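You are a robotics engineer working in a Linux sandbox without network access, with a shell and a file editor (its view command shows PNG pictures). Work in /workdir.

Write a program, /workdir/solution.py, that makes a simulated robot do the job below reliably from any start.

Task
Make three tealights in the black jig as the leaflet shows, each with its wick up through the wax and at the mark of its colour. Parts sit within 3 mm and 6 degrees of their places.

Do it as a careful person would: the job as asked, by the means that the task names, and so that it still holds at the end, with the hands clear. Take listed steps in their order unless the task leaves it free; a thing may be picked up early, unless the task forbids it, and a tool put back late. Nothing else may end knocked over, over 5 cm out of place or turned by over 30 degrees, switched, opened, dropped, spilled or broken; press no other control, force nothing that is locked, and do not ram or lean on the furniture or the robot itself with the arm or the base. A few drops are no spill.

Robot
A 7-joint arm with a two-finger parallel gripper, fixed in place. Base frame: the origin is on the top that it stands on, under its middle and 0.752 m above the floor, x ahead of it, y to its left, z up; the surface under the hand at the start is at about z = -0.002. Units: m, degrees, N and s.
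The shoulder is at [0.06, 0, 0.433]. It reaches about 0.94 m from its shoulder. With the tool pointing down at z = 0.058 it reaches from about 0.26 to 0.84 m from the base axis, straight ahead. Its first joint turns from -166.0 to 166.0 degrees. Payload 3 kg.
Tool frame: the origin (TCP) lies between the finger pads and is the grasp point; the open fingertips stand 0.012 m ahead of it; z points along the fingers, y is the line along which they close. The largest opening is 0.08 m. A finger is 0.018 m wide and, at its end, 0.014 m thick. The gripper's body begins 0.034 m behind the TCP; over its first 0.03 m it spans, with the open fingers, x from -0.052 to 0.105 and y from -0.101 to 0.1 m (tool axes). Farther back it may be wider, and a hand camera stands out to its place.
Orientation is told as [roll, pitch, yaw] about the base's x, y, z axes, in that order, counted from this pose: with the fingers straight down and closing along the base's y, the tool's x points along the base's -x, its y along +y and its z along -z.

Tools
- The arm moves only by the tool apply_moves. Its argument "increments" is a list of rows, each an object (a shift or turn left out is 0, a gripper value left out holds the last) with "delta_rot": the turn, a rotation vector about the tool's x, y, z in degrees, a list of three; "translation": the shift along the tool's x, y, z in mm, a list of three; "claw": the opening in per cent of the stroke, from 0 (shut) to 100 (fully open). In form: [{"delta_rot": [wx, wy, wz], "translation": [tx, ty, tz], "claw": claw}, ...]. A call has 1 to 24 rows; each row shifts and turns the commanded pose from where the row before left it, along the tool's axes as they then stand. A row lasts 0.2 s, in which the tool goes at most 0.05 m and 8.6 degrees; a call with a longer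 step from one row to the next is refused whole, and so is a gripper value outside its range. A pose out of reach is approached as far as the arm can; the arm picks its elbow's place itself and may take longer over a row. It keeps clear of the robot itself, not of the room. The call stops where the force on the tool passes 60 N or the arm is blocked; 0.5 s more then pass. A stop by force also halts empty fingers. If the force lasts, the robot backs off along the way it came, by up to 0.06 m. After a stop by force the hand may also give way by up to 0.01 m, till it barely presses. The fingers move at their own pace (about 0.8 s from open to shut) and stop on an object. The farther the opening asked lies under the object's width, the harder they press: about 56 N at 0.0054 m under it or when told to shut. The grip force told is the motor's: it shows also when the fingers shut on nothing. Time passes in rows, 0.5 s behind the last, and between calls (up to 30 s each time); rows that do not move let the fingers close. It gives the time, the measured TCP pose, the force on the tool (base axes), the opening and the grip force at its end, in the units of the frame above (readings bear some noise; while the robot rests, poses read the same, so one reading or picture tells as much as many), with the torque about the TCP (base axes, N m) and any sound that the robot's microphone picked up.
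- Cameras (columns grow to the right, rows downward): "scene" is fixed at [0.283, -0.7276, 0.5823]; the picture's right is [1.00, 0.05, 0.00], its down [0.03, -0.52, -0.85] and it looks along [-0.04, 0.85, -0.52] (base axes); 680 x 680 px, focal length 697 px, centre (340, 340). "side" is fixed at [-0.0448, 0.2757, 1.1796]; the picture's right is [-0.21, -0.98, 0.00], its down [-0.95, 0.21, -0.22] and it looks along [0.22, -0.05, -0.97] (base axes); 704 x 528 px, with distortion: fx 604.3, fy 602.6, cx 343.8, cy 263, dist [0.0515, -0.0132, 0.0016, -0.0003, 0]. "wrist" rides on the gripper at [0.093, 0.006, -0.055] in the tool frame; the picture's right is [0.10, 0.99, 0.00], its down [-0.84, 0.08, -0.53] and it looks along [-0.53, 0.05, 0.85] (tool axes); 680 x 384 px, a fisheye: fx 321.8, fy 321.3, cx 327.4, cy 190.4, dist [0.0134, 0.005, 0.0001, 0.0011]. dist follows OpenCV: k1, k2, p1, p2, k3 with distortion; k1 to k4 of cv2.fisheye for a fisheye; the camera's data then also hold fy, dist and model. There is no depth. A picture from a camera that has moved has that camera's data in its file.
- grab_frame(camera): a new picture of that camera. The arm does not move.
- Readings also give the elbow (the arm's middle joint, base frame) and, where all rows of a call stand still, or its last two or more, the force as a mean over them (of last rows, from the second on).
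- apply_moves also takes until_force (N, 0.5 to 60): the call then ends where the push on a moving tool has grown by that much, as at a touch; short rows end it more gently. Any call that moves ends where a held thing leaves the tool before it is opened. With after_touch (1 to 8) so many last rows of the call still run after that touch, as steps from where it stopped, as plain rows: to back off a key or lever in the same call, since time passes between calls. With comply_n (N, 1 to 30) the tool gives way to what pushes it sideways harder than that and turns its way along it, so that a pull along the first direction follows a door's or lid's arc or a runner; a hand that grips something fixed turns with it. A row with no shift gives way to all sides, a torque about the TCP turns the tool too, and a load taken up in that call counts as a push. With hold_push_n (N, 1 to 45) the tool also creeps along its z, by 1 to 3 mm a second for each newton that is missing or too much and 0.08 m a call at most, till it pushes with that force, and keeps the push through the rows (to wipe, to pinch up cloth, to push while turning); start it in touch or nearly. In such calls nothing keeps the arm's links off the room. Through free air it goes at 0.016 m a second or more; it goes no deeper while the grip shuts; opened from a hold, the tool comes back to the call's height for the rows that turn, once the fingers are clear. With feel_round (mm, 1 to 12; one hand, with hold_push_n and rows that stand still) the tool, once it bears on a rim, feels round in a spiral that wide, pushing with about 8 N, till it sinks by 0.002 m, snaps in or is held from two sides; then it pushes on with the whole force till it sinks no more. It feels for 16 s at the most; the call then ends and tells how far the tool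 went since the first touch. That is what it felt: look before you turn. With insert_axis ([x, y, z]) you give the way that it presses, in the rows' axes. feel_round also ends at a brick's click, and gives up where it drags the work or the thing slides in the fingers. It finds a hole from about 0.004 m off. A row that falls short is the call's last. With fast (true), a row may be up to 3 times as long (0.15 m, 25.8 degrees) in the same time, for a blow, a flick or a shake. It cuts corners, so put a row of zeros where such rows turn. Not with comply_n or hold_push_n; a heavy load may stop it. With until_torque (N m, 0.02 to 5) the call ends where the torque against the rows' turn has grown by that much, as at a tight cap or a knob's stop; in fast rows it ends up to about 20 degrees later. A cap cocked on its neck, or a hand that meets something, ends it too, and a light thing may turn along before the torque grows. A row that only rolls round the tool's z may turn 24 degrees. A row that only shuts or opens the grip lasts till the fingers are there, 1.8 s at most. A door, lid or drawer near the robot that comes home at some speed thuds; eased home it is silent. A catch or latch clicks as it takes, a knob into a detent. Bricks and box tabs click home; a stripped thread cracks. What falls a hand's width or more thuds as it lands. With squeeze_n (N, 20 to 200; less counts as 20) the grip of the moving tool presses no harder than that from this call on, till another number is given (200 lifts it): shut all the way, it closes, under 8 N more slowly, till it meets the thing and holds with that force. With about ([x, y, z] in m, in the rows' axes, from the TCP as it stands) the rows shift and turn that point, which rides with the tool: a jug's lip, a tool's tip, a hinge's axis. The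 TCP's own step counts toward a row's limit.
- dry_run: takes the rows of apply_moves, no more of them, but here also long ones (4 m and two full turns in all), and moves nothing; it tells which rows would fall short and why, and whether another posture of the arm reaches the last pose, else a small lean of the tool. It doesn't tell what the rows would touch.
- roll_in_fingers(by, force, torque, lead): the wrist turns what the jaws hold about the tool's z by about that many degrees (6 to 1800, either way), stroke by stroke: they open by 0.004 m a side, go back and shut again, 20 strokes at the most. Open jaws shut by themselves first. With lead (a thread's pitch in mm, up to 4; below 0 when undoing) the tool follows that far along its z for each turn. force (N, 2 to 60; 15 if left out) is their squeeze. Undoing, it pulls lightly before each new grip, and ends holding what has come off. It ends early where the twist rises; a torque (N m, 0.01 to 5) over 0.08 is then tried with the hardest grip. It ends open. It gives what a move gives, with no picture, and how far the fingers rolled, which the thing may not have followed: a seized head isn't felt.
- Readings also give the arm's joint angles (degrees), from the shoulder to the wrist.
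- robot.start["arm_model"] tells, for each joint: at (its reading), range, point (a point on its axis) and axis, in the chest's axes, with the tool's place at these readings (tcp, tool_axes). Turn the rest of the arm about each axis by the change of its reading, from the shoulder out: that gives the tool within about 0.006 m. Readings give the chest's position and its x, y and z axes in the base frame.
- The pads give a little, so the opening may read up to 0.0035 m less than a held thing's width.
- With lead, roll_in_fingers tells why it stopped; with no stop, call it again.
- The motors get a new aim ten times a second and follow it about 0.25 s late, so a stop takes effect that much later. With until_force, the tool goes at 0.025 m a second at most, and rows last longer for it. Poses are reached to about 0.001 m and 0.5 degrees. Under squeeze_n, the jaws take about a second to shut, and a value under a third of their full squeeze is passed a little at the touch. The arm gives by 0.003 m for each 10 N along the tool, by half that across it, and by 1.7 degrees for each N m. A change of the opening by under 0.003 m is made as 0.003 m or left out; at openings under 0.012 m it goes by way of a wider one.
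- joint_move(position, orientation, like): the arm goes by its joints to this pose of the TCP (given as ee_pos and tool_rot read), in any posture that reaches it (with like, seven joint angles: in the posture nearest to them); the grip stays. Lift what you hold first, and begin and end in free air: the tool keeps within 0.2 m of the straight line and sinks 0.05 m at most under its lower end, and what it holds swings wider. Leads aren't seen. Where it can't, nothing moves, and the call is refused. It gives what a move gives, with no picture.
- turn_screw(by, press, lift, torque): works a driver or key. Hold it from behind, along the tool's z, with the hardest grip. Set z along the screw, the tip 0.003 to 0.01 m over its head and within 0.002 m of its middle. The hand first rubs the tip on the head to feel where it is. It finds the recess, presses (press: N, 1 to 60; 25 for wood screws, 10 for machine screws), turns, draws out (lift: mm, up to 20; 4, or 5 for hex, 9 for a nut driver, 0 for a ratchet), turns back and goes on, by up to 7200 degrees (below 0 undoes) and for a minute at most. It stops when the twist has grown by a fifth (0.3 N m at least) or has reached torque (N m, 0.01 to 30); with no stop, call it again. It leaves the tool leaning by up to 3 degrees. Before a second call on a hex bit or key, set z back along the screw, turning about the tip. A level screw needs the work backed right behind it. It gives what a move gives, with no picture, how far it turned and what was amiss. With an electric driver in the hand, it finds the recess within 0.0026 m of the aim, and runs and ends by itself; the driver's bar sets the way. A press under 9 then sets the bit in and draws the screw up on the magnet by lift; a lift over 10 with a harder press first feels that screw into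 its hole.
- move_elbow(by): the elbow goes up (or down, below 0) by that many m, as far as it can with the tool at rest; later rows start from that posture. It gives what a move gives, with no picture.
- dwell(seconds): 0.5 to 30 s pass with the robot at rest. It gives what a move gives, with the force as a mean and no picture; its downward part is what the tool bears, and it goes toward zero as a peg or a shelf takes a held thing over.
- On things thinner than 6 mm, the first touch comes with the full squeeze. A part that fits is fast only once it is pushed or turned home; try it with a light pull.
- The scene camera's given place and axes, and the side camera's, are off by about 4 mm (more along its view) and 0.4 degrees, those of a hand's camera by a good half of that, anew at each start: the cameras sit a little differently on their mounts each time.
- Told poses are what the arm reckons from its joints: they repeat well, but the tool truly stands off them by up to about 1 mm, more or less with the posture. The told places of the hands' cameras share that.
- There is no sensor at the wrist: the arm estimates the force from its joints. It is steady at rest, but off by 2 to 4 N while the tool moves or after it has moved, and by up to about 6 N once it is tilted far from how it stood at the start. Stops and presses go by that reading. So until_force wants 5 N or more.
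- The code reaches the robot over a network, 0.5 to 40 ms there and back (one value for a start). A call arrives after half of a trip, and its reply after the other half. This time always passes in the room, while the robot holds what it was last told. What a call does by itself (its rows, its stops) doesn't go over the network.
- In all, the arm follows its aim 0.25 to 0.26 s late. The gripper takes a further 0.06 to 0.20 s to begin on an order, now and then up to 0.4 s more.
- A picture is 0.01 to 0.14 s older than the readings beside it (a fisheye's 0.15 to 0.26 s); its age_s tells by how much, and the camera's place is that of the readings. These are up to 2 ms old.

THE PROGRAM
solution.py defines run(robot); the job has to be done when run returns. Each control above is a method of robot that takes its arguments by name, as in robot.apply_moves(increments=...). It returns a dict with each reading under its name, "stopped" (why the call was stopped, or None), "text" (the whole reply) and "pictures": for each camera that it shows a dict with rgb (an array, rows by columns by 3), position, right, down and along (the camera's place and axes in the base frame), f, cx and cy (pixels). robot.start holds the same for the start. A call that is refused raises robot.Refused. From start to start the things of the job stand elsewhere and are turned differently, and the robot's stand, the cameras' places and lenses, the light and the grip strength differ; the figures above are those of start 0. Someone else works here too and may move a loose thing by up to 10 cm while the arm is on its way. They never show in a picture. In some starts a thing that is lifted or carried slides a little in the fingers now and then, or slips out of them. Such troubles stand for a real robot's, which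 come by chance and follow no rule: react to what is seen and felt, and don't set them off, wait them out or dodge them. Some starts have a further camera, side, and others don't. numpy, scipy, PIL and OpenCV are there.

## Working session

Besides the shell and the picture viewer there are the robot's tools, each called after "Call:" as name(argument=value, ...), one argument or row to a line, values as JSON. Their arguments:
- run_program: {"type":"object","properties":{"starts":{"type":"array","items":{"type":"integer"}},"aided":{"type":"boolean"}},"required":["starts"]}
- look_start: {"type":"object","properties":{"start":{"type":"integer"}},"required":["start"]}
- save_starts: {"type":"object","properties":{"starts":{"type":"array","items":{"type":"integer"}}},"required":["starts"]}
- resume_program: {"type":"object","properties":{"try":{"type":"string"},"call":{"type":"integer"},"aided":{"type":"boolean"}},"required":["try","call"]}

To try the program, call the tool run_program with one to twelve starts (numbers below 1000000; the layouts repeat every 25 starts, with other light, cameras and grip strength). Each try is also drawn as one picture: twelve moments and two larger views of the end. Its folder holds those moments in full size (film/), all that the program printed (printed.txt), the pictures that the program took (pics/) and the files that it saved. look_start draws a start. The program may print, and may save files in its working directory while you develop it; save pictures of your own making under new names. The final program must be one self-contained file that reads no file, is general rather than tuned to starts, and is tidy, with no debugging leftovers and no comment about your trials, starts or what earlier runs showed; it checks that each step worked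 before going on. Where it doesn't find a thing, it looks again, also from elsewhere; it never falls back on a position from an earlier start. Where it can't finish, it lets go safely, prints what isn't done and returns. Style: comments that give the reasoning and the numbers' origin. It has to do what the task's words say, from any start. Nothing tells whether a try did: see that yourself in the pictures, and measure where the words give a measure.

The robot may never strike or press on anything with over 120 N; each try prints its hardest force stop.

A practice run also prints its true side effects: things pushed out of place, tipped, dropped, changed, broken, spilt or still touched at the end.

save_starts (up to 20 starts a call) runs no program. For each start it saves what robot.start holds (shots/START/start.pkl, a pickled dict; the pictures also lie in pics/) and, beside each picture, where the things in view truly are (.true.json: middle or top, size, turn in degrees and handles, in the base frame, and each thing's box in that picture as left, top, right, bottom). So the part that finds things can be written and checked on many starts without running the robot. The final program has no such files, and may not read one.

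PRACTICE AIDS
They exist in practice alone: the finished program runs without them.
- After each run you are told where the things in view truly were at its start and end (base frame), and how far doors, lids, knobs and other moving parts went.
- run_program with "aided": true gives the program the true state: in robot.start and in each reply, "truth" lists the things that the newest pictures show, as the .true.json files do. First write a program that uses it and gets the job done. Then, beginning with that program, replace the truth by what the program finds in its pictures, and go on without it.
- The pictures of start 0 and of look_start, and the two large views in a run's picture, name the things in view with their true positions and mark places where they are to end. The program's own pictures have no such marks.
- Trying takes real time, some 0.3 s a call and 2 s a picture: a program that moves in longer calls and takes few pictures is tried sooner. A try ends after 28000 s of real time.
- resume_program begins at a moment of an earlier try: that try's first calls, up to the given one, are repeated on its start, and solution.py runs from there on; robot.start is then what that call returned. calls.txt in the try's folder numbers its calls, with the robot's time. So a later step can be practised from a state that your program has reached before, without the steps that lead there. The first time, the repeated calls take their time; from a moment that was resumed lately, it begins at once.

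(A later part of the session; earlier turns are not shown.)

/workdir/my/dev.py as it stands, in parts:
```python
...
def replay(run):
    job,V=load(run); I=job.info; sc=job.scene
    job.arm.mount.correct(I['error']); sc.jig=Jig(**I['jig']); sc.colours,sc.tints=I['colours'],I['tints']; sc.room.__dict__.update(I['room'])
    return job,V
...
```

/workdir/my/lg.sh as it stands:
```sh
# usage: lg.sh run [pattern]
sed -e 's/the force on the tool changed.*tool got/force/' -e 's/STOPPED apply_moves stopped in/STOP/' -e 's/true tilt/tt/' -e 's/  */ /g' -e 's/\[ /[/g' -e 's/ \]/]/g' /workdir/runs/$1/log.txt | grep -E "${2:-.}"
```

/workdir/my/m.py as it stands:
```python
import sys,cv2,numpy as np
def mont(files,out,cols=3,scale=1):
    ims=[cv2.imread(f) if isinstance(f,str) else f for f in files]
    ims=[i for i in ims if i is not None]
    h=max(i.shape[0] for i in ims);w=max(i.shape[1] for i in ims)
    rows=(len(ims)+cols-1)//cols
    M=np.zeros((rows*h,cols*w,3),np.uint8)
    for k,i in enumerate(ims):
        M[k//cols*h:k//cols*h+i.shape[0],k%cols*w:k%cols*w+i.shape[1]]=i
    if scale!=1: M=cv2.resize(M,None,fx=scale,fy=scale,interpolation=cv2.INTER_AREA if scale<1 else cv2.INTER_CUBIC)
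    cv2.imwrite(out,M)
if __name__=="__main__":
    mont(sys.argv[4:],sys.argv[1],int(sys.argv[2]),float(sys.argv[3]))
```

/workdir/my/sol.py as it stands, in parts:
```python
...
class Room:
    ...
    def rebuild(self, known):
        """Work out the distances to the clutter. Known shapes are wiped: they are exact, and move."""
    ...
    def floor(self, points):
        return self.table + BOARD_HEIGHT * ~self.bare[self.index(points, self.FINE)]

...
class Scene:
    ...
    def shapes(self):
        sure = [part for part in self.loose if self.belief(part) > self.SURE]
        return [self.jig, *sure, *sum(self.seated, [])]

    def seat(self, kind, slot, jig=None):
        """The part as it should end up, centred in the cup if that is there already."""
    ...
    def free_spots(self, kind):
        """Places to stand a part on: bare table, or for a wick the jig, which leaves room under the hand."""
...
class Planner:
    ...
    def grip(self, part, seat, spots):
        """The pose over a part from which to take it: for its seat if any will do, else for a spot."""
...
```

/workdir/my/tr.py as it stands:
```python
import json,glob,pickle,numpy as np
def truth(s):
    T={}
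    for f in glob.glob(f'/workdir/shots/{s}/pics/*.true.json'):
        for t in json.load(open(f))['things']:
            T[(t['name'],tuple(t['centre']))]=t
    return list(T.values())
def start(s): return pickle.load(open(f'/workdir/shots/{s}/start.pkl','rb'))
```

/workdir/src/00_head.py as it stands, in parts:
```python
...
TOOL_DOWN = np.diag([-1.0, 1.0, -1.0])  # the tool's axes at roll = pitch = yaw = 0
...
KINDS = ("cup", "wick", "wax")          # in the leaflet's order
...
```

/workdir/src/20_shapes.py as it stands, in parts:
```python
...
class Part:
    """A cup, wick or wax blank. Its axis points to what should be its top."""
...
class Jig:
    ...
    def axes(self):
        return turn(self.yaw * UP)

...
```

```bash
cd /workdir && sh my/lg.sh 013_start21 | tail -42 | grep -E 'wick \[' | cut -c1-110; sh my/lg.sh 013_start13 | grep -B5 -A12 missed | grep -vE ' b[0-9] |inhand' | cut -c1-130; for s in 6 20 1 9 13; do echo $s; sh my/lg.sh 013_start$s 'REFUSED|stage|bad jig|update.* 0.2' | cut -c1-100; done; cd my; cat > t11.py <<'E'
from dev import *
np.set_printoptions(precision=1)
job,V=replay('013_start21'); sc=job.scene; pl=job.planner
for s in range(3):
    for k in KINDS[:2-(s==2)]: sc.seated[s].append(sc.seat(k,s))
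p=[Part(**d) for t,n,d in job.info['rec'] if d['kind']=='wick' and d['match']>.5][-1]; sc.loose=[p]; sc.room.rebuild(sc.shapes()); print(p,sc.room.table,sc.room.floor(p.centre))
bd=pl.best_descent
def b(*a,**k):
    r=bd(*a,**k); print(len(a[0]),r and (round(r.cost,2),Rotation.from_matrix(r.axes@TOOL_DOWN).as_euler('ZYX',degrees=True).round()),end=' | '); return r
pl.best_descent=b
try: pl.grip(p,sc.seat('wick',2),sc.free_spots('wick'))
except Trouble as e: print(e)
E
python3 t11.py
```

```text
[248 p92] inhand release wick [-1.4 -0.2 22.] tt 0 clock 321.4
[258 p95] check 1 off [-0.3 0.3 1.] wick [397.5 365.4 32.9] tilt 2.1 m0.55 ev13 ERR [-1.5 -0.6 -0.1] tt 0
[266 p98] b37 wick [221.2 668.9 0.1] tilt 99.0 m0.68 ev55 ERR [0.2 -1.1 1.1] tt 99
[266 p98] b8 wick [285.3 787.9 3.2] tilt 109.9 m0.26 ev31 ERR [64.3 117.9 4.2] tt 99
[272 p101] b42 wick [220.4 669.2 -0.3] tilt 98.6 m0.72 ev58 ERR [-0.6 -0.8 0.7] tt 99
[278 p104] b33 wick [222.4 669. -1.1] tilt 98.7 m0.62 ev54 ERR [1.4 -1. -0.1] tt 99
[284 p107] b46 wick [220. 669.4 -0.3] tilt 98.7 m0.78 ev59 ERR [-1. -0.6 0.7] tt 99
[290 p110] b39 wick [220.7 669.2 0.2] tilt 98.9 m0.69 ev56 ERR [-0.3 -0.8 1.2] tt 99
[415 p138] check 2 off [0.1 -0.3 3.] green wax [457.9 183.2 23.] tilt 1.4 m0.69 ev44 ERR [0.9 -0.8 2.] tt 0
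[415 p138] grip green wax [457.5 183. 23.5] tilt 0.0 m0.58 ev52 ERR [0.5 -1. 2.5] tt 0
[415 p138] grip pose [457.5 183. 83.] [45. 0. 0.] [25. 30. 0. 144. 0. 6. -20.] cost 0.15
[418 p139] pre green wax [456.6 183.6 23.6] tilt 0.0 m0.40 ev25 ERR [-0.4 -0.4 2.6] tt 0
[421 p139] gap 40.0 37.624818591431435 [0.4 -0.5 -0.6]
[423 p139] TROUBLE the fingers missed the wax
[431 p142] check 2 off [-0.1 -0.4 -0.8] cup [457.5 183.4 18.5] tilt 0.5 m0.77 ev70 ERR [-0.5 -0.6 -1.5] tt 0
[431 p142] check 2 off [0.3 -0.7 0.3] wick [457.9 182.6 29.] tilt 1.5 m0.64 ev11 ERR [-0.1 -1.4 -0.] tt 0
[431 p142] check 2 off [-0.2 0.2 0.8] green wax [457.4 183.5 20.5] tilt 0.5 m0.73 ev45 ERR [-0.6 -0.5 -0.5] tt 0
[439 p145] check 0 off [-0. -0.5 -0.1] cup [458.3 38.4 19.5] tilt 0.7 m0.73 ev64 ERR [0.3 -0.6 -0.5] tt 0
[439 p145] check 0 off [-1.3 1.1 1.3] wick [456.9 39.4 30.2] tilt 0.7 m0.83 ev16 ERR [-0.1 0.4 1.2] tt 0
[439 p145] check 0 off [-0.7 0.6 0.8] red wax [457.5 38.9 20.8] tilt 0.6 m0.75 ev44 ERR [-0.5 -0.1 -0.2] tt 0
[445 p148] check 1 off [0.2 -0. 1.1] cup [457.9 111.4 20.8] tilt 1.0 m0.74 ev67 ERR [-1.1 -0.6 0.8] tt 0
[445 p148] check 1 off [-0.3 -0.3 1.3] wick [457.5 111.2 30.4] tilt 0.5 m0.76 ev15 ERR [-0.5 0.2 1.4] tt 0
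[445 p148] check 1 off [0.1 -0.4 0.9] yellow wax [457.8 111.1 21.] tilt 0.7 m0.83 ev53 ERR [-0.2 0.1 -0.] tt 0
[453 p151] check 2 off [-0.1 -0.4 -0.8] cup [457.8 183.1 18.6] tilt 0.3 m0.76 ev69 ERR [-0.2 -0.9 -1.4] tt 0
[453 p151] check 2 off [-0.2 -0.2 1.6] wick [457.6 182.9 30.5] tilt 0.5 m0.69 ev14 ERR [-0.4 -1.1 1.5] tt 0
[453 p151] check 2 off [-0.4 0.1 0.9] green wax [457.5 183.2 20.8] tilt 1.3 m0.69 ev41 ERR [-0.5 -0.8 -0.2] tt 0
6
[242 p89] stage pose [310.4 422.1 109.2] [60. 15. 0.] [59. 32. -0. 126. -0. 37. -0.] cost 0.16
[271 p98] stage pose [311.5 424.9 111.1] [60. 20. 0.] [60. 34. -0. 121. -0. 45. -0.] cost 0.24
[300 p107] stage pose [309. 421.2 111.1] [60. 15. 0.] [60. 32. -0. 126. -0. 37. -0.] cost 0.25
20
1
9
13
Part(kind='wick', centre=array([0.2, 0.7, 0. ]), axis=array([-1. ,  0.2, -0.2]), scale=np.float64(1.0502487528311724), colour='', mouth=(), match=np.float64(0.6926513764934168), evidence=np.float64(0.05648765000915421)) -0.005642041751935327 -0.005642041751935327
3 None | 3 None | 3 None | 3 None | 3 None | 3 None | 3 None | 3 (np.float64(3.69), array([166., -21.,  -0.])) | 3 (np.float64(3.44), array([166., -16.,  -0.])) | 3 (np.float64(3.29), array([166., -11.,  -0.])) | 3 (np.float64(3.13), array([166.,  -6.,  -0.])) | 3 (np.float64(2.97), array([166.,  -1.,  -0.])) | 3 (np.float64(2.93), array([166.,   4.,  -0.])) | 3 (np.float64(2.91), array([166.,   9.,  -0.])) | 3 (np.float64(3.15), array([166.,  14.,  -0.])) | 3 (np.float64(4.23), array([166.,  19.,   0.])) | 3 None | 3 None | 3 None | 3 None | 3 None | 3 None | 3 None | 1 None | 1 None | 3 None | 3 None | 3 None | 3 None | 3 None | 3 None | 3 None | 3 (np.float64(4.31), array([-14., -19.,  -0.])) | 3 (np.float64(2.98), array([-14., -14.,   0.])) | 3 (np.float64(2.73), array([-14.,  -9.,   0.]))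 | 3 (np.float64(2.75), array([-14.,  -4.,   0.])) | 3 (np.float64(2.8), array([-14.,   1.,   0.])) | 3 (np.float64(2.96), array([-14.,   6.,   0.])) | 3 (np.float64(3.11), array([-14.,  11.,   0.])) | 3 (np.float64(3.27), array([-14.,  16.,   0.])) | 3 (np.float64(3.42), array([-14.,  21.,   0.])) | 3 (np.float64(3.57), array([-14.,  26.,   0.])) | 3 (np.float64(3.7), array([-14.,  31.,   0.])) | 3 (np.float64(3.84), array([-14.,  36.,   0.])) | 3 (np.float64(3.97), array([-14.,  41.,   0.])) | 3 (np.float64(4.09), array([-14.,  46.,   0.])) | 3 (np.float64(5.99), array([-14.,  51.,   0.])) | 3 None | 1008 None | 1008 None | 1008 None | 1008 None | 1008 None | 1008 None | 1008 None | 1008 None | 1008 None | 1008 None | 1008 None | 1008 None | 1008 None | 1008 None | 1008 None | 1008 None | 1008 None | 1008 None | 1008 None | 1008 None | 1008 None | 1008 None | 1008 None | 1008 None | there is no room to grip the wick
```

```bash
cd /workdir && ls && wc -l src/*.py && cat build.sh && cat src/00_head.py
```

```text
__pycache__
build.sh
my
pics
runs
shots
solution.py
src
start0
   92 src/00_head.py
  148 src/10_view.py
  256 src/20_shapes.py
  197 src/30_find.py
  128 src/40_room.py
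  154 src/45_scene.py
  119 src/50_arm.py
  274 src/60_plan.py
  345 src/70_job.py
 1713 total
cd /workdir; cat src/*.py > solution.py; [ "$1" = final ] || cat my/devtail.py >> solution.py; python3 -m py_compile solution.py
"""Make three tealights in the black jig: all cups, then all wicks, then the wax.

Everything is found with the wrist camera. A sweep round the base gives the jig,
a map of the room and the rough places of the parts. Outlines of the known shapes
are fitted to the edges in several pictures, which also calibrates the camera on
its bracket. Each part is measured again just before it is gripped, once more in
the fingers over its pocket, and a last time after it has been let go.

Lengths are in metres and angles in radians, unless a name or comment says otherwise.
"""
from collections import Counter
from copy import copy
from dataclasses import dataclass, replace
from itertools import combinations, islice

import cv2
import numpy as np
from scipy import ndimage
from scipy.linalg import block_diag
from scipy.optimize import least_squares
from scipy.spatial.transform import Rotation

MM = 0.001
DEG = np.pi / 180
UP = np.array([0.0, 0.0, 1.0])
TOOL_DOWN = np.diag([-1.0, 1.0, -1.0])  # the tool's axes at roll = pitch = yaw = 0
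SHOULDER = np.array([0.06, 0.0, 0.0])   # foot of the first joint's axis
STROKE = 80 * MM
FINGERTIP = 12 * MM                     # ahead of the TCP

# The robot's own stand, measured in rectified pictures: a raised plate and a pole on it.
PLATE = np.array([[-0.2, -0.135, 0.068], [0.15, 0.217, 0.102]])
POLE, POLE_RADIUS, COLUMN_RADIUS = np.array([-0.165, 0.17]), 0.045, 0.07

# The kit at its nominal size, measured in rectified close-ups. All of it is larger
# or smaller by one common factor, which the fit of the jig gives.
JIG_SIZE = np.array([220, 90, 25]) * MM
PITCH = 70 * MM                         # from pocket to pocket, and mark to mark
POCKET_Y, POCKET_RADIUS, POCKET_DEPTH = 8 * MM, 21.4 * MM, 10 * MM
MARK_Y, MARK_SIZE, MARK_RISE = -31 * MM, np.array([32.2, 16.2]) * MM, 0.4 * MM
COLOURS = ("green", "yellow", "red")    # from the least red to the reddest
KINDS = ("cup", "wick", "wax")          # in the leaflet's order
RADIUS = {"cup": 19.5 * MM, "wick": 7.5 * MM, "wax": 18 * MM}   # wick: of its tab
HEIGHT = {"cup": 24 * MM, "wick": 40 * MM, "wax": 21 * MM}
CUP_WALL, CUP_FLOOR, CUP_FILLET = 0.5 * MM, 1 * MM, 0.65 * MM
CUP_RING = 8.6 * MM                     # on the cup's floor; it centres the tab
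ROD_RADIUS, TAB_HEIGHT = 1.3 * MM, 1 * MM
WAX_CHAMFER, WAX_HOLE, WAX_FUNNEL = 0.8 * MM, 2.1 * MM, 5 * MM  # the funnel is underneath
BOARD_HEIGHT = 10.5 * MM                # both boards; they don't scale with the kit


class Trouble(Exception):
    """A step did not work; the message says which."""


def unit(v):
    return v / (np.linalg.norm(v, axis=-1, keepdims=True) + 1e-12)


def turn(vector):
    """Rotation matrices of rotation vectors."""
    return Rotation.from_rotvec(vector).as_matrix()


def heading(angle):
    """Level unit vectors."""
    return np.stack([np.cos(angle), np.sin(angle), np.zeros_like(angle)], -1)


def frame_on(axis):
    """Axes with z along the given one and y level."""
    side = np.cross(UP, axis)
    side = unit(side) if np.linalg.norm(side) > 1e-6 else np.array([0.0, 1.0, 0.0])
    return np.column_stack([np.cross(side, axis), side, axis])


def lattice(*axes):
    """All combinations of the given values, one per row."""
    return np.stack(np.meshgrid(*axes, indexing="ij"), -1).reshape(-1, len(axes))


def tool_axes(yaw, lean, roll=0.0):
    """Tool axes from upright. A positive lean raises the camera's side of the hand."""
    angles = np.stack(np.broadcast_arrays(yaw, lean, roll), -1)
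    return Rotation.from_euler("ZYX", angles).as_matrix() @ TOOL_DOWN


def bearing(point):
    """Direction of a point as seen from the first joint."""
    return np.arctan2(point[..., 1] - SHOULDER[1], point[..., 0] - SHOULDER[0])
```

```bash
cd /workdir && cat src/60_plan.py
```

```text
# ---------------------------------------------------------------------------------
# Planning: postures, viewpoints, grips and paths that keep clear of everything
# ---------------------------------------------------------------------------------

def balls(xs, ys, zs, radius):
    return lattice(xs, ys, zs, [radius]) * MM


# The hand as balls (x, y, z, radius in the tool's axes), from its data and side views of it.
FINGER = np.vstack([balls([-9, -4.5, 0, 4.5, 9], [0, 7, 14], [12], 0),
                    balls([-5, 5], [4, 10], [6, -2], 5),
                    balls([-5, 5], [12], [-12], 7), balls([-4, 4], [18], [-25], 9)])
HAND = np.vstack([balls([0], np.linspace(-86, 86, 13), [-52], 20),     # palm
                  balls([0], np.linspace(-75, 75, 7), [-85], 32),
                  balls([-42], [-12, 12], [-68, -88], 14),              # box on its back
                  balls([0], [-75, -45, 45, 75], [-125], 35),           # handle and cable
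                  balls([0], [0], [-135, -175, -215, -250], 50)])       # last two joints


PINCH = np.array([0, 0, 5 * MM])  # the point between the pads that a part's axis runs through
# How far under a standing part's top the fingers reach. A cup ends up 14 mm proud of the jig
# and a wick 16 mm proud of the cup; wax has to drop by as much as the fingers cover of it.
GRIP_DEPTH = {"cup": 10.5 * MM, "wick": 12 * MM, "wax": 8.5 * MM}
SPARE = 12 * MM  # of opening, beyond a part's width
HOVER = 45 * MM  # over a grip: lifts a part's foot above the wicks that stand round it


@dataclass
class Pose:
    tcp: np.ndarray
    axes: np.ndarray
    joints: np.ndarray
    cost: float = 0.0


def finger_reach(axes, up):
    """How far the fingers' lowest corner lies under the pinch point."""
    return np.abs(up @ axes) @ [9 * MM, 0, FINGERTIP - PINCH[2]]


class Planner:
    """Knows the scene and the part in the fingers, and moves the arm among the things."""

    def __init__(self, arm, scene):
        self.arm, self.scene, self.room = arm, scene, scene.room
        self.kinematics = Kinematics(arm.robot.start)
        body = arm.mount.offset - 13 * MM * arm.mount.axes[:, 2]
        self.hand = np.vstack([HAND, [*body, 22 * MM], balls([45, 65], [0], [-82], 15)])
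        self.held = None  # in the tool's axes
        self.refused = np.zeros((0, 7))  # postures that the robot found no way to

    def clearance(self, centres, radii, shapes):
        """The room round each ball. Exact shapes and the floor need less of it."""
        gaps = [self.room.distance(centres) - radii]
        gaps += [2 * (shape.distance(centres) - radii - 0.5 * MM) for shape in shapes]
        gaps.append(3 * (centres[..., 2] - radii - self.room.floor(centres) - 0.5 * MM))
        return np.min(gaps, 0)

    def hand_clearance(self, tcp, axes, gap, ignore=None, load=None):
        """For each pose, the room round the hand's body, and round the fingers with their load."""
        finger = FINGER + [0, gap / 2, 0, 0]
        hand = np.vstack([self.hand, finger, finger * [1, -1, 1, 1]])
        if load:
            hand = np.vstack([hand, np.pad(np.vstack([load.hull(), load.foot]), ((0, 0), (0, 1)))])
        centres = tcp[:, None] + hand[:, :3] @ axes.transpose(0, 2, 1)
        room = self.clearance(centres, hand[:, 3], [s for s in self.scene.shapes() if s is not ignore])
        return np.array([room[:, :len(self.hand)].min(1), 2 * room[:, len(self.hand):].min(1)])

    def forearm_clearance(self, joints):
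        _, _, pivots, spindles = self.kinematics.forward(joints)
        wrist, back, side = pivots[:, 5], -spindles[:, 4], spindles[:, 5]
        centres = [wrist + along * back + across * side for along, across in
                   ((0, 0), (0, 0.06), (0, -0.06), (0.08, 0.05), (0.08, -0.05), (0.16, 0), (0.24, 0))]
        return self.clearance(np.stack(centres, 1), 0.05, []).min(1)

    def doubt(self, joints):
        """A cost for postures like those that were refused."""
        return 2 * np.sum(np.abs(joints[:, None] - self.refused).max(2) < 25 * DEG, 1)

    def postures(self, tcp, axes):
        """For each pose the best joints and their cost, which is infinite where there are none."""
        best, cost = np.zeros((len(tcp), 7)), np.full(len(tcp), np.inf)
        for twist in (0, -1, 1):
            todo = np.flatnonzero(cost > 0.8)
            if len(todo):
                guess = self.kinematics.first_guess(tcp[todo], axes[todo], twist)
                joints, reached = self.kinematics.solve(tcp[todo], axes[todo], guess)
                strain = self.kinematics.strain(joints) + tightness(self.forearm_clearance(joints))
                strain += self.doubt(joints)
                better = reached & (strain < cost[todo])
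                best[todo[better]], cost[todo[better]] = joints[better], strain[better]
        return best, cost

    def pose(self, tcp, axes, like=None):
        """The pose with joints near the given ones; None if it is out of reach."""
        guess = self.kinematics.first_guess(tcp[None], axes[None]) if like is None else like[None]
        joints, reached = self.kinematics.solve(tcp[None], axes[None], guess)
        return Pose(tcp, axes, joints[0]) if reached[0] else None

    def lookout(self, direction, radius, outward, height=0.43):
        """A pose over all the clutter, its camera looking that far outward from straight down."""
        mount = self.arm.mount
        axes = tool_axes(direction, np.arctan2(-mount.axes[0, 2], mount.axes[2, 2]) - outward)
        return self.pose(SHOULDER + radius * heading(direction) + height * UP - axes @ mount.offset, axes)

    def viewpoints(self, target, distance, count, varied=False):
        """Poses that look at a point from different sides, or (varied) with the hand turned anew."""
        mount = self.arm.mount
        yaw, lean, roll, right, down = DEG * lattice(
            np.arange(-90, 181, 30), [-20, 0, 15, 30, 45], [-20, 0, 20] if varied else [0],
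            [-15, 15] if varied else [-26, 0, 26], [-5] if varied else [-15, 0]).T
        axes = tool_axes(bearing(target) + yaw, lean, roll)
        rays = unit(np.column_stack([np.tan(right), np.tan(down), np.ones(len(yaw))])) @ mount.axes.T
        sights = np.einsum("nij,nj->ni", axes, rays)
        tcp = target - distance * sights - axes @ mount.offset
        on_sight = target - np.linspace(0.25, 1, 10)[:, None, None] * distance * sights
        cost = (4 * np.abs(np.cos(30 * DEG) + sights[:, 2]) + 0.2 * np.abs(yaw) + tightness(self.room.distance(on_sight).min(0))
                + tightness(self.hand_clearance(tcp, axes, self.arm.gap, load=self.held).min(0) - 20 * MM))
        keep = np.flatnonzero(np.isfinite(cost) & (sights[:, 2] < -np.cos(56 * DEG)))
        tcp, axes, sights = tcp[keep], axes[keep], sights[keep]
        joints, strain = self.postures(tcp, axes)
        cost, chosen, last = cost[keep] + strain, [], self.arm.joints
        while len(chosen) < count and np.isfinite(cost).any():
            i = np.argmin(cost + 0.4 * np.abs(joints - last).max(1))
            chosen.append(Pose(tcp[i], axes[i], joints[i]))
            last = joints[i]
            if varied:
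                cost[np.sum(axes * axes[i], (1, 2)) > 1 + 2 * np.cos(45 * DEG)] = np.inf
            else:
                apart = np.arccos(np.clip(sights @ sights[i], -1, 1))
                cost += np.where(apart < 25 * DEG, np.inf, 3 * np.maximum(50 * DEG - apart, 0))
        return chosen

    def best_descent(self, tcp, axes, height, gap, cost, ignore=None):
        """Of some poses, the one best reached from that height above it: gives the upper pose."""
        for share, weight in ((0, 1), (0.2, 0.1), (0.5, 0.3), (1, 0.3)):
            keep = np.isfinite(cost)
            tcp, axes, cost = tcp[keep], axes[keep], cost[keep]
            tight = tightness(self.hand_clearance(tcp + share * height * UP, axes, gap, ignore))
            cost = cost + weight * tight.sum(0)
        keep = np.argsort(cost)[:min(np.isfinite(cost).sum(), 150)]
        if len(keep):
            tcp, axes = tcp[keep], axes[keep]
            low, strain = self.postures(tcp, axes)
            high, reached = self.kinematics.solve(tcp + height * UP, axes, low)
            cost = np.where(reached, cost[keep] + strain + self.kinematics.strain(high) / 2, np.inf)
            i = np.argmin(cost + 0.1 * np.abs(high - self.arm.joints).max(1))
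            if np.isfinite(cost[i]):
                return Pose(tcp[i] + height * UP, axes[i], high[i], cost[i])
        return None

    def release_height(self, held, seat):
        """How far over its seat a part is let go. Wax has to drop: its fingers stop at the cup's rim."""
        if held.kind != "wax":
            return 0.0
        covered = (held.top - PINCH) @ held.axis + finger_reach(np.eye(3), held.axis)
        return seat.mouth[0][2] + 1.5 * MM + covered - seat.top[2]

    def insertion(self, held, seat):
        """The pose from which a held part can go straight down to its seat, or None."""
        jig, yaw = self.scene.jig, np.arange(24) * 15 * DEG
        axes = tool_axes(yaw, np.arctan2(held.axis[0], -held.axis[2]))
        release = self.release_height(held, seat)
        tcp = seat.centre + release * UP - axes @ held.centre
        # The camera should be on the side of the marks, or the fingers hide the jig from it.
        blind = np.linalg.norm((tcp + axes @ self.arm.mount.offset - jig.point(0, -0.05))[:, :2], axis=1)
        height = (HEIGHT["wick"] * jig.scale + 14 * MM) - release  # over any wick in the jig
        return self.best_descent(tcp, axes, height, held.width + SPARE, 100 * blind ** 2)

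    def setting_down(self, held, spots):
        """The pose over one of the spots to stand a held part there, as upright as it goes, or None."""
        which, yaw, lean = lattice(range(len(spots)), np.arange(0, 360, 30), np.arange(-55, 46, 5)).T
        axes = tool_axes(yaw * DEG, lean * DEG)
        hull = held.hull() @ axes.transpose(0, 2, 1)
        lowest = axes @ held.foot * [1, 1, 0] + hull[..., 2].min(1)[:, None] * UP
        tilt = np.arccos(np.clip((axes @ held.axis)[:, 2], -1, 1))
        # A wick rights itself from 12 degrees. A drum that can't be stood up is laid on its side.
        cost = np.where(tilt < (12 if held.kind == "wick" else 110) * DEG, 8 * tilt, np.inf)
        cost[tilt > tilt.min() + 25 * DEG] = np.inf
        return self.best_descent(spots[which.astype(int)] - lowest, axes, HOVER, held.width + SPARE, cost)

    def grip(self, part, seat, spots):
        """The pose over a part from which to take it: for its seat if any will do, else for a spot."""
        standing = bool(part.tilt < 50 * DEG)
        leans = DEG * (np.arange(-45, 41, 7.5) if standing else np.arange(-175, 181, 5))
        yaw, lean = lattice(np.arange(24) * 15 * DEG, leans).T
        axes = frame_on(part.axis) @ tool_axes(yaw, lean)  # the fingers close square to its axis
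        if standing:
            pinch = part.top + np.outer(finger_reach(axes, part.axis) - GRIP_DEPTH[part.kind], part.axis)
        else:
            lowest = self.room.floor_under(part) + MM + finger_reach(axes, UP)
            pinch = part.centre + np.outer(np.maximum(lowest - part.centre[2], 0), UP)
        tcp = pinch - axes @ PINCH
        usable = (axes[:, 2, 2] < -np.cos(60 * DEG)) & (np.abs(axes[:, 2, 1]) < np.sin(16 * DEG))

        # A camera that is raised a little sees best where things are sideways.
        options = []
        for value in leans:
            these = usable & (lean == value)
            cost = np.abs(value - 5 * DEG) + 3 * np.abs(axes[these, 2, 1])
            if these.any() and (pose := self.best_descent(
                    tcp[these], axes[these], HOVER, part.width + SPARE, cost, part)):
                options.append((pose, in_fingers(part, pose.tcp - HOVER * UP, pose.axes)))
        for onward in ([lambda held: self.insertion(held, seat)] * standing
                       + [lambda held: self.setting_down(held, spots)]):
            rated = [(pose.cost + after.cost, pose) for pose, held in options if (after := onward(held))]
            if rated:
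                return min(rated, key=lambda entry: entry[0])[1]
        raise Trouble(f"there is no room to grip the {part.kind}")

    def travel(self, goal):
        """Swing to a pose, by another way if the robot refuses one. Tells whether it got there."""
        for skip in range(4):
            if (stops := self.route(goal, 3 * skip)) and all(self.arm.swing(*stop) for stop in stops):
                return True
        self.refused = np.vstack([self.refused, goal.joints])
        return False

    def route(self, goal, skip):
        """The stops on the way to a pose: direct if that is clear, else rising. Skips the plainest ways."""
        arm = self.arm
        start = Pose(arm.tcp, arm.axes, arm.joints)

        def raised(pose, height):
            inward = unit((SHOULDER - pose.tcp) * [1, 1, 0])
            spare = np.linalg.norm((pose.tcp - SHOULDER)[:2]) - 0.4  # 0.4 m is mid reach
            return self.pose(pose.tcp + height * (UP + 2 * spare * inward), pose.axes, pose.joints)

        def routes():
            yield []
            for height in (0.04, 0.1, 0.2):
                first, second = raised(start, height), raised(goal, height)
                yield from ([first], [second], [first, second])
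            hubs = [self.lookout(bearing(pose.tcp), 0.28, 30 * DEG) for pose in (start, goal)]
            for height in (0.04, 0.1, 0.2):
                yield [pose for pose in (raised(start, height), *hubs, raised(goal, height)) if pose]

        def between(a, b, step):
            return np.linspace(a.joints, b.joints, 2 + int(np.abs((b.joints - a.joints) / step).max()))

        best, best_share = [], 0.3
        for route in filter(all, islice(routes(), skip, None)):
            legs = list(zip([start, *route], [*route, goal]))
            joints = np.vstack([between(*leg, 1.5 * DEG) for leg in legs])
            tcp, axes = self.kinematics.forward(joints)[:2]
            room = np.minimum(self.hand_clearance(tcp, axes, arm.gap, load=self.held).min(0),
                              self.forearm_clearance(joints))
            # 25 mm are wanted, but near the two ends no more than there is.
            ends = [room[i] - 3 * MM + 0.2 * np.linalg.norm(tcp - tcp[i], axis=1) for i in (0, -1)]
            share = 1 + np.min((room - np.minimum(25 * MM, np.min(ends, 0)))
                               / np.clip(np.min(ends, 0), 5 * MM, 25 * MM))
            if share > best_share:
                best, best_share = legs, share
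            if share >= 1:
                break
        stops = []
        for a, b in best:
            # Short swings keep the arm on the line through joint space that was checked.
            joints = between(a, b, np.radians([50, 40, 40, 50, 60, 60, 110]))[1:-1]
            stops += [*zip(*self.kinematics.forward(joints)[:2], joints), (b.tcp, b.axes, b.joints)]
        return stops


def in_fingers(part, tcp, axes):
    """A part in the tool's axes, once the fingers have pushed it to their middle."""
    held = part.carried(axes.T, -axes.T @ tcp)
    return replace(held, centre=held.centre * [1, 0, 1], axis=unit(held.axis * [1, 0, 1]))


def tightness(clearance):
    """A cost that starts at 15 mm of room, and is infinite with none."""
    return np.where(clearance < 0, np.inf, 6 / (np.clip(clearance / MM, 0, 15) + 1) - 6 / 16)
```

```bash
cd /workdir && cat src/70_job.py
```

```text
# ---------------------------------------------------------------------------------
# The job
# ---------------------------------------------------------------------------------

class Job:
    TRIES = 8  # for each part; standing one up takes one or two

    def __init__(self, robot):
        self.arm, self.scene = Arm(robot), Scene()
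        self.planner = Planner(self.arm, self.scene)
        self.last_seen = self.arm.tcp  # where a search for a lost part begins
        self.unchecked = {}            # pockets to look into, and how many parts they may hold
        self.slid = False              # whether the held part has moved in the fingers

    # Looking

    def in_hand(self, view):
        """The held part, if any, where it is in a view."""
        held = self.planner.held
        return [held.carried(view.tool, view.tcp)] if held else []

    def look_round(self, target, distance, count, varied=False):
        """Views of a point from several sides; from farther off if there is no room near it."""
        if not self.planner.held and self.arm.gap > 3 * MM:
            self.arm.shut()  # open fingers hide much
        views = []
        for factor in (1, 1.35, 1.8):
            for pose in self.planner.viewpoints(target, factor * distance, count - len(views), varied):
                if self.travel(pose):
                    view = self.arm.look()
                    views.append(view.without(self.in_hand(view)))
            if len(views) >= min(count, 3):
                break
        return views

    def sweep(self):
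        """Look outward and downward all round, high over the clutter and close to the base."""
        step, first, last = 22 * DEG, -6, 4  # the pole stands beyond the last step
        here = int(np.clip(round(bearing(self.arm.tcp) / step), first, last))
        stops = ([(k, 0.25, 42 * DEG) for k in range(here, last + 1)]
                 + [(k, 0.22, 4 * DEG) for k in range(last, first - 1, -1)]
                 + [(k, 0.25, 42 * DEG) for k in range(first, here + 1)])
        views = []
        for k, radius, outward in stops:
            pose = self.planner.lookout(k * step, radius, outward)
            if pose and self.arm.swing(pose.tcp, pose.axes, pose.joints):
                views.append(self.arm.look())
        return views

    def sweep_outskirts(self):
        """Look down on the far side of the table: shiny things there show from close by only."""
        views = []
        for direction in np.arange(-132, 125, 8) * DEG:
            pose = self.planner.lookout(direction, 0.52, 22 * DEG, 0.39)
            if (pose and self.planner.hand_clearance(pose.tcp[None], pose.axes[None], 0).min() > 20 * MM
                    and self.travel(pose)):
                views.append(self.arm.look())
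        return views

    def survey(self):
        """Find the jig, calibrate the camera on it, map the room and find the parts roughly."""
        scene = self.scene
        self.arm.shut()
        for _ in range(4):  # anew if the jig wasn't seen, or was moved between the pictures
            self.arm.mount.correct(np.zeros(6))
            if not (jig := find_jig(wide := self.sweep())):
                continue
            scene.note_jig(jig, wide)
            scene.map_room(wide)
            # Turning the hand tells the camera's errors from the jig's; two distances give the scale.
            close = (self.look_round(jig.centre, 0.27, 4, varied=True)
                     + self.look_round(jig.centre, 0.15, 6, varied=True))
            if len(close) >= 5 and (jig := calibrate(jig, close)).match > 0.72:
                break
            log("bad jig", jig.match)
            self.stand_clear()
        else:
            raise Trouble("the jig wasn't found")
        log("jig", jig.centre * 1e3, jig.scale, jig.match, self.arm.mount.error * 1e3, len(close))
        scene.note_jig(jig, close)
        wide += self.sweep_outskirts()
        scene.map_room(wide)
        scene.update(wide + close, SHOULDER, 0.9)

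    def follow_jig(self, views):
        """Measure the jig again, and look for it from higher up if it has been moved."""
        scene = self.scene
        for distance in (0.25, 0.35, None):
            if len(views) >= 2:
                clear = [view.without(sum(scene.seated, [])) for view in views]
                jig = fit(scene.jig, clear, [3 * MM, 3 * MM, MM, 0.05, 0], (7, 5, 3, 2, 1.5))
                if jig.match > 0.55:
                    return scene.move_jig(jig)
            if distance:
                views = self.look_round(scene.jig.centre, distance, 3)
                if jig := find_jig(views):
                    scene.move_jig(Jig(np.array([*jig.centre[:2], scene.jig.centre[2]]),
                                       jig.yaw, scene.jig.scale))
        raise Trouble("the jig is lost")

    def locate(self, seat):
        """A loose part for a seat, freshly measured from close by."""
        scene, room = self.scene, self.scene.room

        def wanted(parts):
            return [part for part in parts if part.suits(seat)]

        places = level_grid(np.array([*self.last_seen[:2], room.table]), 1.6, 0.18).reshape(-1, 3)
        places = places[room.on_table[room.index(places, room.FINE)] & (room.distance(places + 0.06 * UP) > 0)
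                        & (np.linalg.norm(places - SHOULDER, axis=1) < 0.9)]
        places = sorted(places, key=lambda place: np.linalg.norm(place - self.last_seen))
        for _ in range(len(places) + 12):
            if rough := max(wanted(scene.loose), key=scene.belief, default=None):
                found = scene.update(self.look_round(rough.centre, 0.18, 3), rough.centre, 0.14)
                for part in wanted(found):
                    if scene.belief(part) > scene.SURE and np.linalg.norm(part.centre - rough.centre) < 0.04:
                        return part
                if scene.belief(rough) > scene.SURE:  # it has been moved or has rolled away
                    scene.update(self.look_round(rough.centre, 0.3, 4), rough.centre, 0.25)
            elif places:
                place = places.pop(0)
                scene.update(self.look_round(place, 0.28, 3), place, 0.2)
        raise Trouble(f"no {seat.colour} {seat.kind} was found")

    def measure_held(self, view):
        """Note where the part is in the fingers now."""
        before = self.in_hand(view)[0]
        now = refit_held(before, view)
        self.planner.held = now.carried(view.tool.T, -view.tool.T @ view.tcp)
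        self.slid |= np.linalg.norm(now.foot - before.foot) > 3 * MM
        log_held(view, before, now)
        log_true_held(self, "")

    # Handling

    def travel(self, pose):
        arrived = self.planner.travel(pose)
        self.feel_grip()
        return arrived

    def stand_clear(self):
        self.travel(self.planner.lookout(bearing(self.scene.jig.centre), 0.3, 20 * DEG))

    def feel_grip(self):
        """Make sure that the fingers still hold what they should."""
        held = self.planner.held
        if held and not 0.3 * MM < self.arm.gap > held.width - 4 * MM:
            self.planner.held = None
            self.last_seen = np.array([*self.arm.tcp[:2], self.scene.room.table + 20 * MM])
            self.scene.expect(replace(held, centre=self.last_seen, axis=UP))
            raise Trouble(f"the {held.kind} slipped out of the fingers")

    def pick(self, part, seat):
        arm, scene = self.arm, self.scene
        self.last_seen = part.centre
        over = self.planner.grip(part, seat, scene.free_spots(part.kind))
        log_pose("grip", part, over)
        if not self.travel(over):
            raise Trouble(f"the {part.kind} can't be reached")
        arm.open(part.width + SPARE)
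        seen = fit(part, [arm.look()], [1.5 * MM, 1.5 * MM, 0.5 * MM, 0, 0, 0], (8, 5, 3, 2, 1.5))
        log_part("pre", seen)
        if seen.match < 0.3 or np.linalg.norm(seen.centre - part.centre) > 4 * MM:
            raise Trouble(f"the {part.kind} has been moved")
        goal = over.tcp - HOVER * UP + seen.centre - part.centre
        if arm.slide(goal + (GRIP_DEPTH[part.kind] + 3 * MM) * UP):
            arm.slide(goal, 1.5 * MM)
        if np.linalg.norm(arm.tcp - goal) > 3 * MM:
            arm.rise(HOVER)
            raise Trouble(f"the fingers met something on their way to the {part.kind}")
        arm.shut()
        log("gap", arm.gap * 1e3, part.width * 1e3, (arm.tcp - goal) * 1e3)
        if not max(0.3 * MM, part.width - 4 * MM) < arm.gap < part.width + 2 * MM:
            self.let_go(part.width)
            raise Trouble(f"the fingers missed the {part.kind}")
        self.planner.held, self.slid = in_fingers(seen, arm.tcp, arm.axes), False
        scene.loose = [other for other in scene.loose if other is not part]
        arm.rise(HOVER)
        self.feel_grip()
        self.measure_held(arm.look())

    def let_go(self, width):
        arm = self.arm
        self.planner.held, self.last_seen = None, arm.tcp
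        if not arm.open(width + SPARE):
            arm.open(arm.gap - 4 * MM)  # they spread against something, and mustn't lift it
        arm.rise(HOVER)

    def sight_seat(self, slot, view):
        """The held part and its seat as the same picture has them, so that its errors cancel."""
        scene, part = self.scene, self.in_hand(view)[0]
        view = view.without([part])
        jig = scene.jig_in(view)
        log("sight jig", (jig.centre - scene.jig.centre) * 1e3, round(jig.match, 2))
        if jig.match < 0.45:
            self.follow_jig([])
            raise Trouble("the jig has been moved")
        seat = scene.seat(part.kind, slot, jig)
        if part.kind != "cup":
            expected = scene.seat("cup", slot, jig)
            cup = fit(expected, [view], [0.5 * MM, 0.5 * MM, 0, 0, 0, 0], (4, 2.5, 1.5))
            log("sight cup", (cup.centre - expected.centre) * 1e3, round(cup.match, 2))
            seat.centre += cup.centre - expected.centre
        return part, seat

    def line_up(self, slot):
        """Bring the held part upright over its pocket. Gives it and its seat, or None."""
        planner = self.planner
        for _ in range(3):
            over = planner.insertion(planner.held, self.scene.seat(planner.held.kind, slot))
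            log_pose("insert", None, over)
            if not over or not self.travel(over):
                return None
            self.measure_held(view := self.arm.look())
            if self.slid and planner.held.kind == "wick":
                return None  # it is too slender for one picture to tell how far off it is now
            part, seat = self.sight_seat(slot, view)
            if part.tilt < 2 * DEG and np.linalg.norm((part.foot - seat.foot)[:2]) < 6 * MM:
                return part, seat
        return None

    def insert(self, slot):
        """Lower the held part into its pocket. Tells whether it was let go there."""
        arm = self.arm
        # One picture is least sure along its line of sight, so after a touch the aim varies that way.
        for lead in (0, 1.3 * MM, -1.3 * MM):
            if not (aim := self.line_up(slot)):
                break
            (part, seat), top = aim, arm.tcp[2]
            # The first thing to pass is the wick's tip, the cup's rim or the pocket's edge.
            mouth = seat.mouth[0][2] - seat.foot[2]
            entry = max([mouth] + [other.top[2] - seat.foot[2] for other in self.scene.seated[slot]])
            arm.slide(arm.tcp + seat.foot - part.foot + (entry + 9 * MM) * UP)
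            part, seat = self.sight_seat(slot, arm.look())
            log_true_held(self, "low")
            seated = arm.tcp + seat.foot - part.foot + lead * unit(arm.axes[:, 0] * [1, 1, 0])
            release = self.planner.release_height(self.planner.held, seat)
            for height in (entry + 5 * MM, entry + 2 * MM, mouth + MM, release):
                arrived = arm.slide(seated + height * UP, 1.5 * MM)
                log("down", round(height * 1e3, 1), (arm.tcp - seated - height * UP) * 1e3, arrived)
                if not arrived:
                    break
            self.feel_grip()
            # Well inside the opening, an early touch means that it has slid down in the fingers.
            if arm.tcp[2] < seated[2] + mouth - 4 * MM:
                log_look(self, "before release", part.kind, slot)
                self.let_go(part.width)
                return True
            arm.rise(top - arm.tcp[2])
            self.feel_grip()
            self.measure_held(arm.look())
        return False

    def set_down(self):
        """Stand the held part on a free spot."""
        arm, held = self.arm, self.planner.held
        over = self.planner.setting_down(held, self.scene.free_spots(held.kind))
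        log_pose("stage", None, over)
        if not over or not self.travel(over):
            raise Trouble(f"there is no room to set the {held.kind} down")
        arm.slide(over.tcp - (HOVER - 8 * MM) * UP)
        arm.slide(over.tcp - (HOVER + MM) * UP, MM)
        part = held.carried(arm.axes, arm.tcp)
        self.let_go(held.width)
        self.scene.expect(part)

    def check(self, slot):
        """Look into a pocket till it is known what sits there, and take out what sits wrong."""
        scene = self.scene
        while slot in self.unchecked:
            before = scene.jig.centre
            views = self.look_round(scene.jig.pocket(slot), 0.16, 3)
            self.follow_jig(views)
            if len(views) < 2 or np.linalg.norm(scene.jig.centre - before) > 10 * MM:
                raise Trouble("the pocket wasn't in view")
            wrong = scene.read_pocket(slot, self.unchecked[slot], views)
            if not wrong:
                del self.unchecked[slot]
            elif self.planner.held:
                self.set_down()
            else:
                self.pick(wrong, scene.seat(wrong.kind, slot))
                self.unchecked[slot] = KINDS.index(wrong.kind)

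    def advance(self, slot):
        """One try at getting the next part into a pocket."""
        scene, planner = self.scene, self.planner
        count = len(scene.seated[slot])
        seat = scene.seat(KINDS[count], slot)
        if planner.held and not planner.held.suits(seat):
            self.set_down()
        if not planner.held:
            self.pick(self.locate(seat), seat)
        self.unchecked[slot] = count + 1
        if not self.insert(slot):
            self.set_down()  # for a better grip

    def work(self):
        """Fill the pockets evenly, which is the leaflet's order, and look them over at the end."""
        self.survey()
        tries, looked_over = Counter(), False
        while True:
            counts = [len(stack) for stack in self.scene.seated]
            todo = [slot for slot, count in enumerate(counts) if tries[slot, count] < self.TRIES
                    and (count < len(KINDS) or slot in self.unchecked)]
            if not todo:
                if looked_over:
                    return
                self.unchecked, looked_over = dict(enumerate(counts)), True
                continue
            slot = min(todo, key=lambda slot: (slot not in self.unchecked, counts[slot]))
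            tries[slot, counts[slot]] += 1
            try:
                if slot not in self.unchecked:
                    log("== advance", KINDS[counts[slot]], slot)
                    looked_over = False
                    self.advance(slot)
                self.check(slot)
            except Trouble as trouble:
                log("TROUBLE", trouble)
                print(f"Pocket {slot + 1}: {trouble}.")

    def withdraw(self):
        """Put down what is still held, and take the open hand well away from the work."""
        if self.planner.held:
            self.set_down()
        if self.scene.jig:
            self.stand_clear()
        self.arm.open(STROKE)

    def report(self):
        scene = self.scene
        missing = [f"the {kind} of the {colour} tealight"
                   for colour, stack in zip(scene.colours, scene.seated) for kind in KINDS[len(stack):]]
        print("Not done: " + ", ".join(missing) + "." if missing else "All three tealights are made.")


def run(robot):
    job = Job(robot)
    for step in (job.work, job.withdraw):
        try:
            step()
        except (Trouble, robot.Refused) as trouble:
            print(f"Stopped: {trouble}.")
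    job.report()
```

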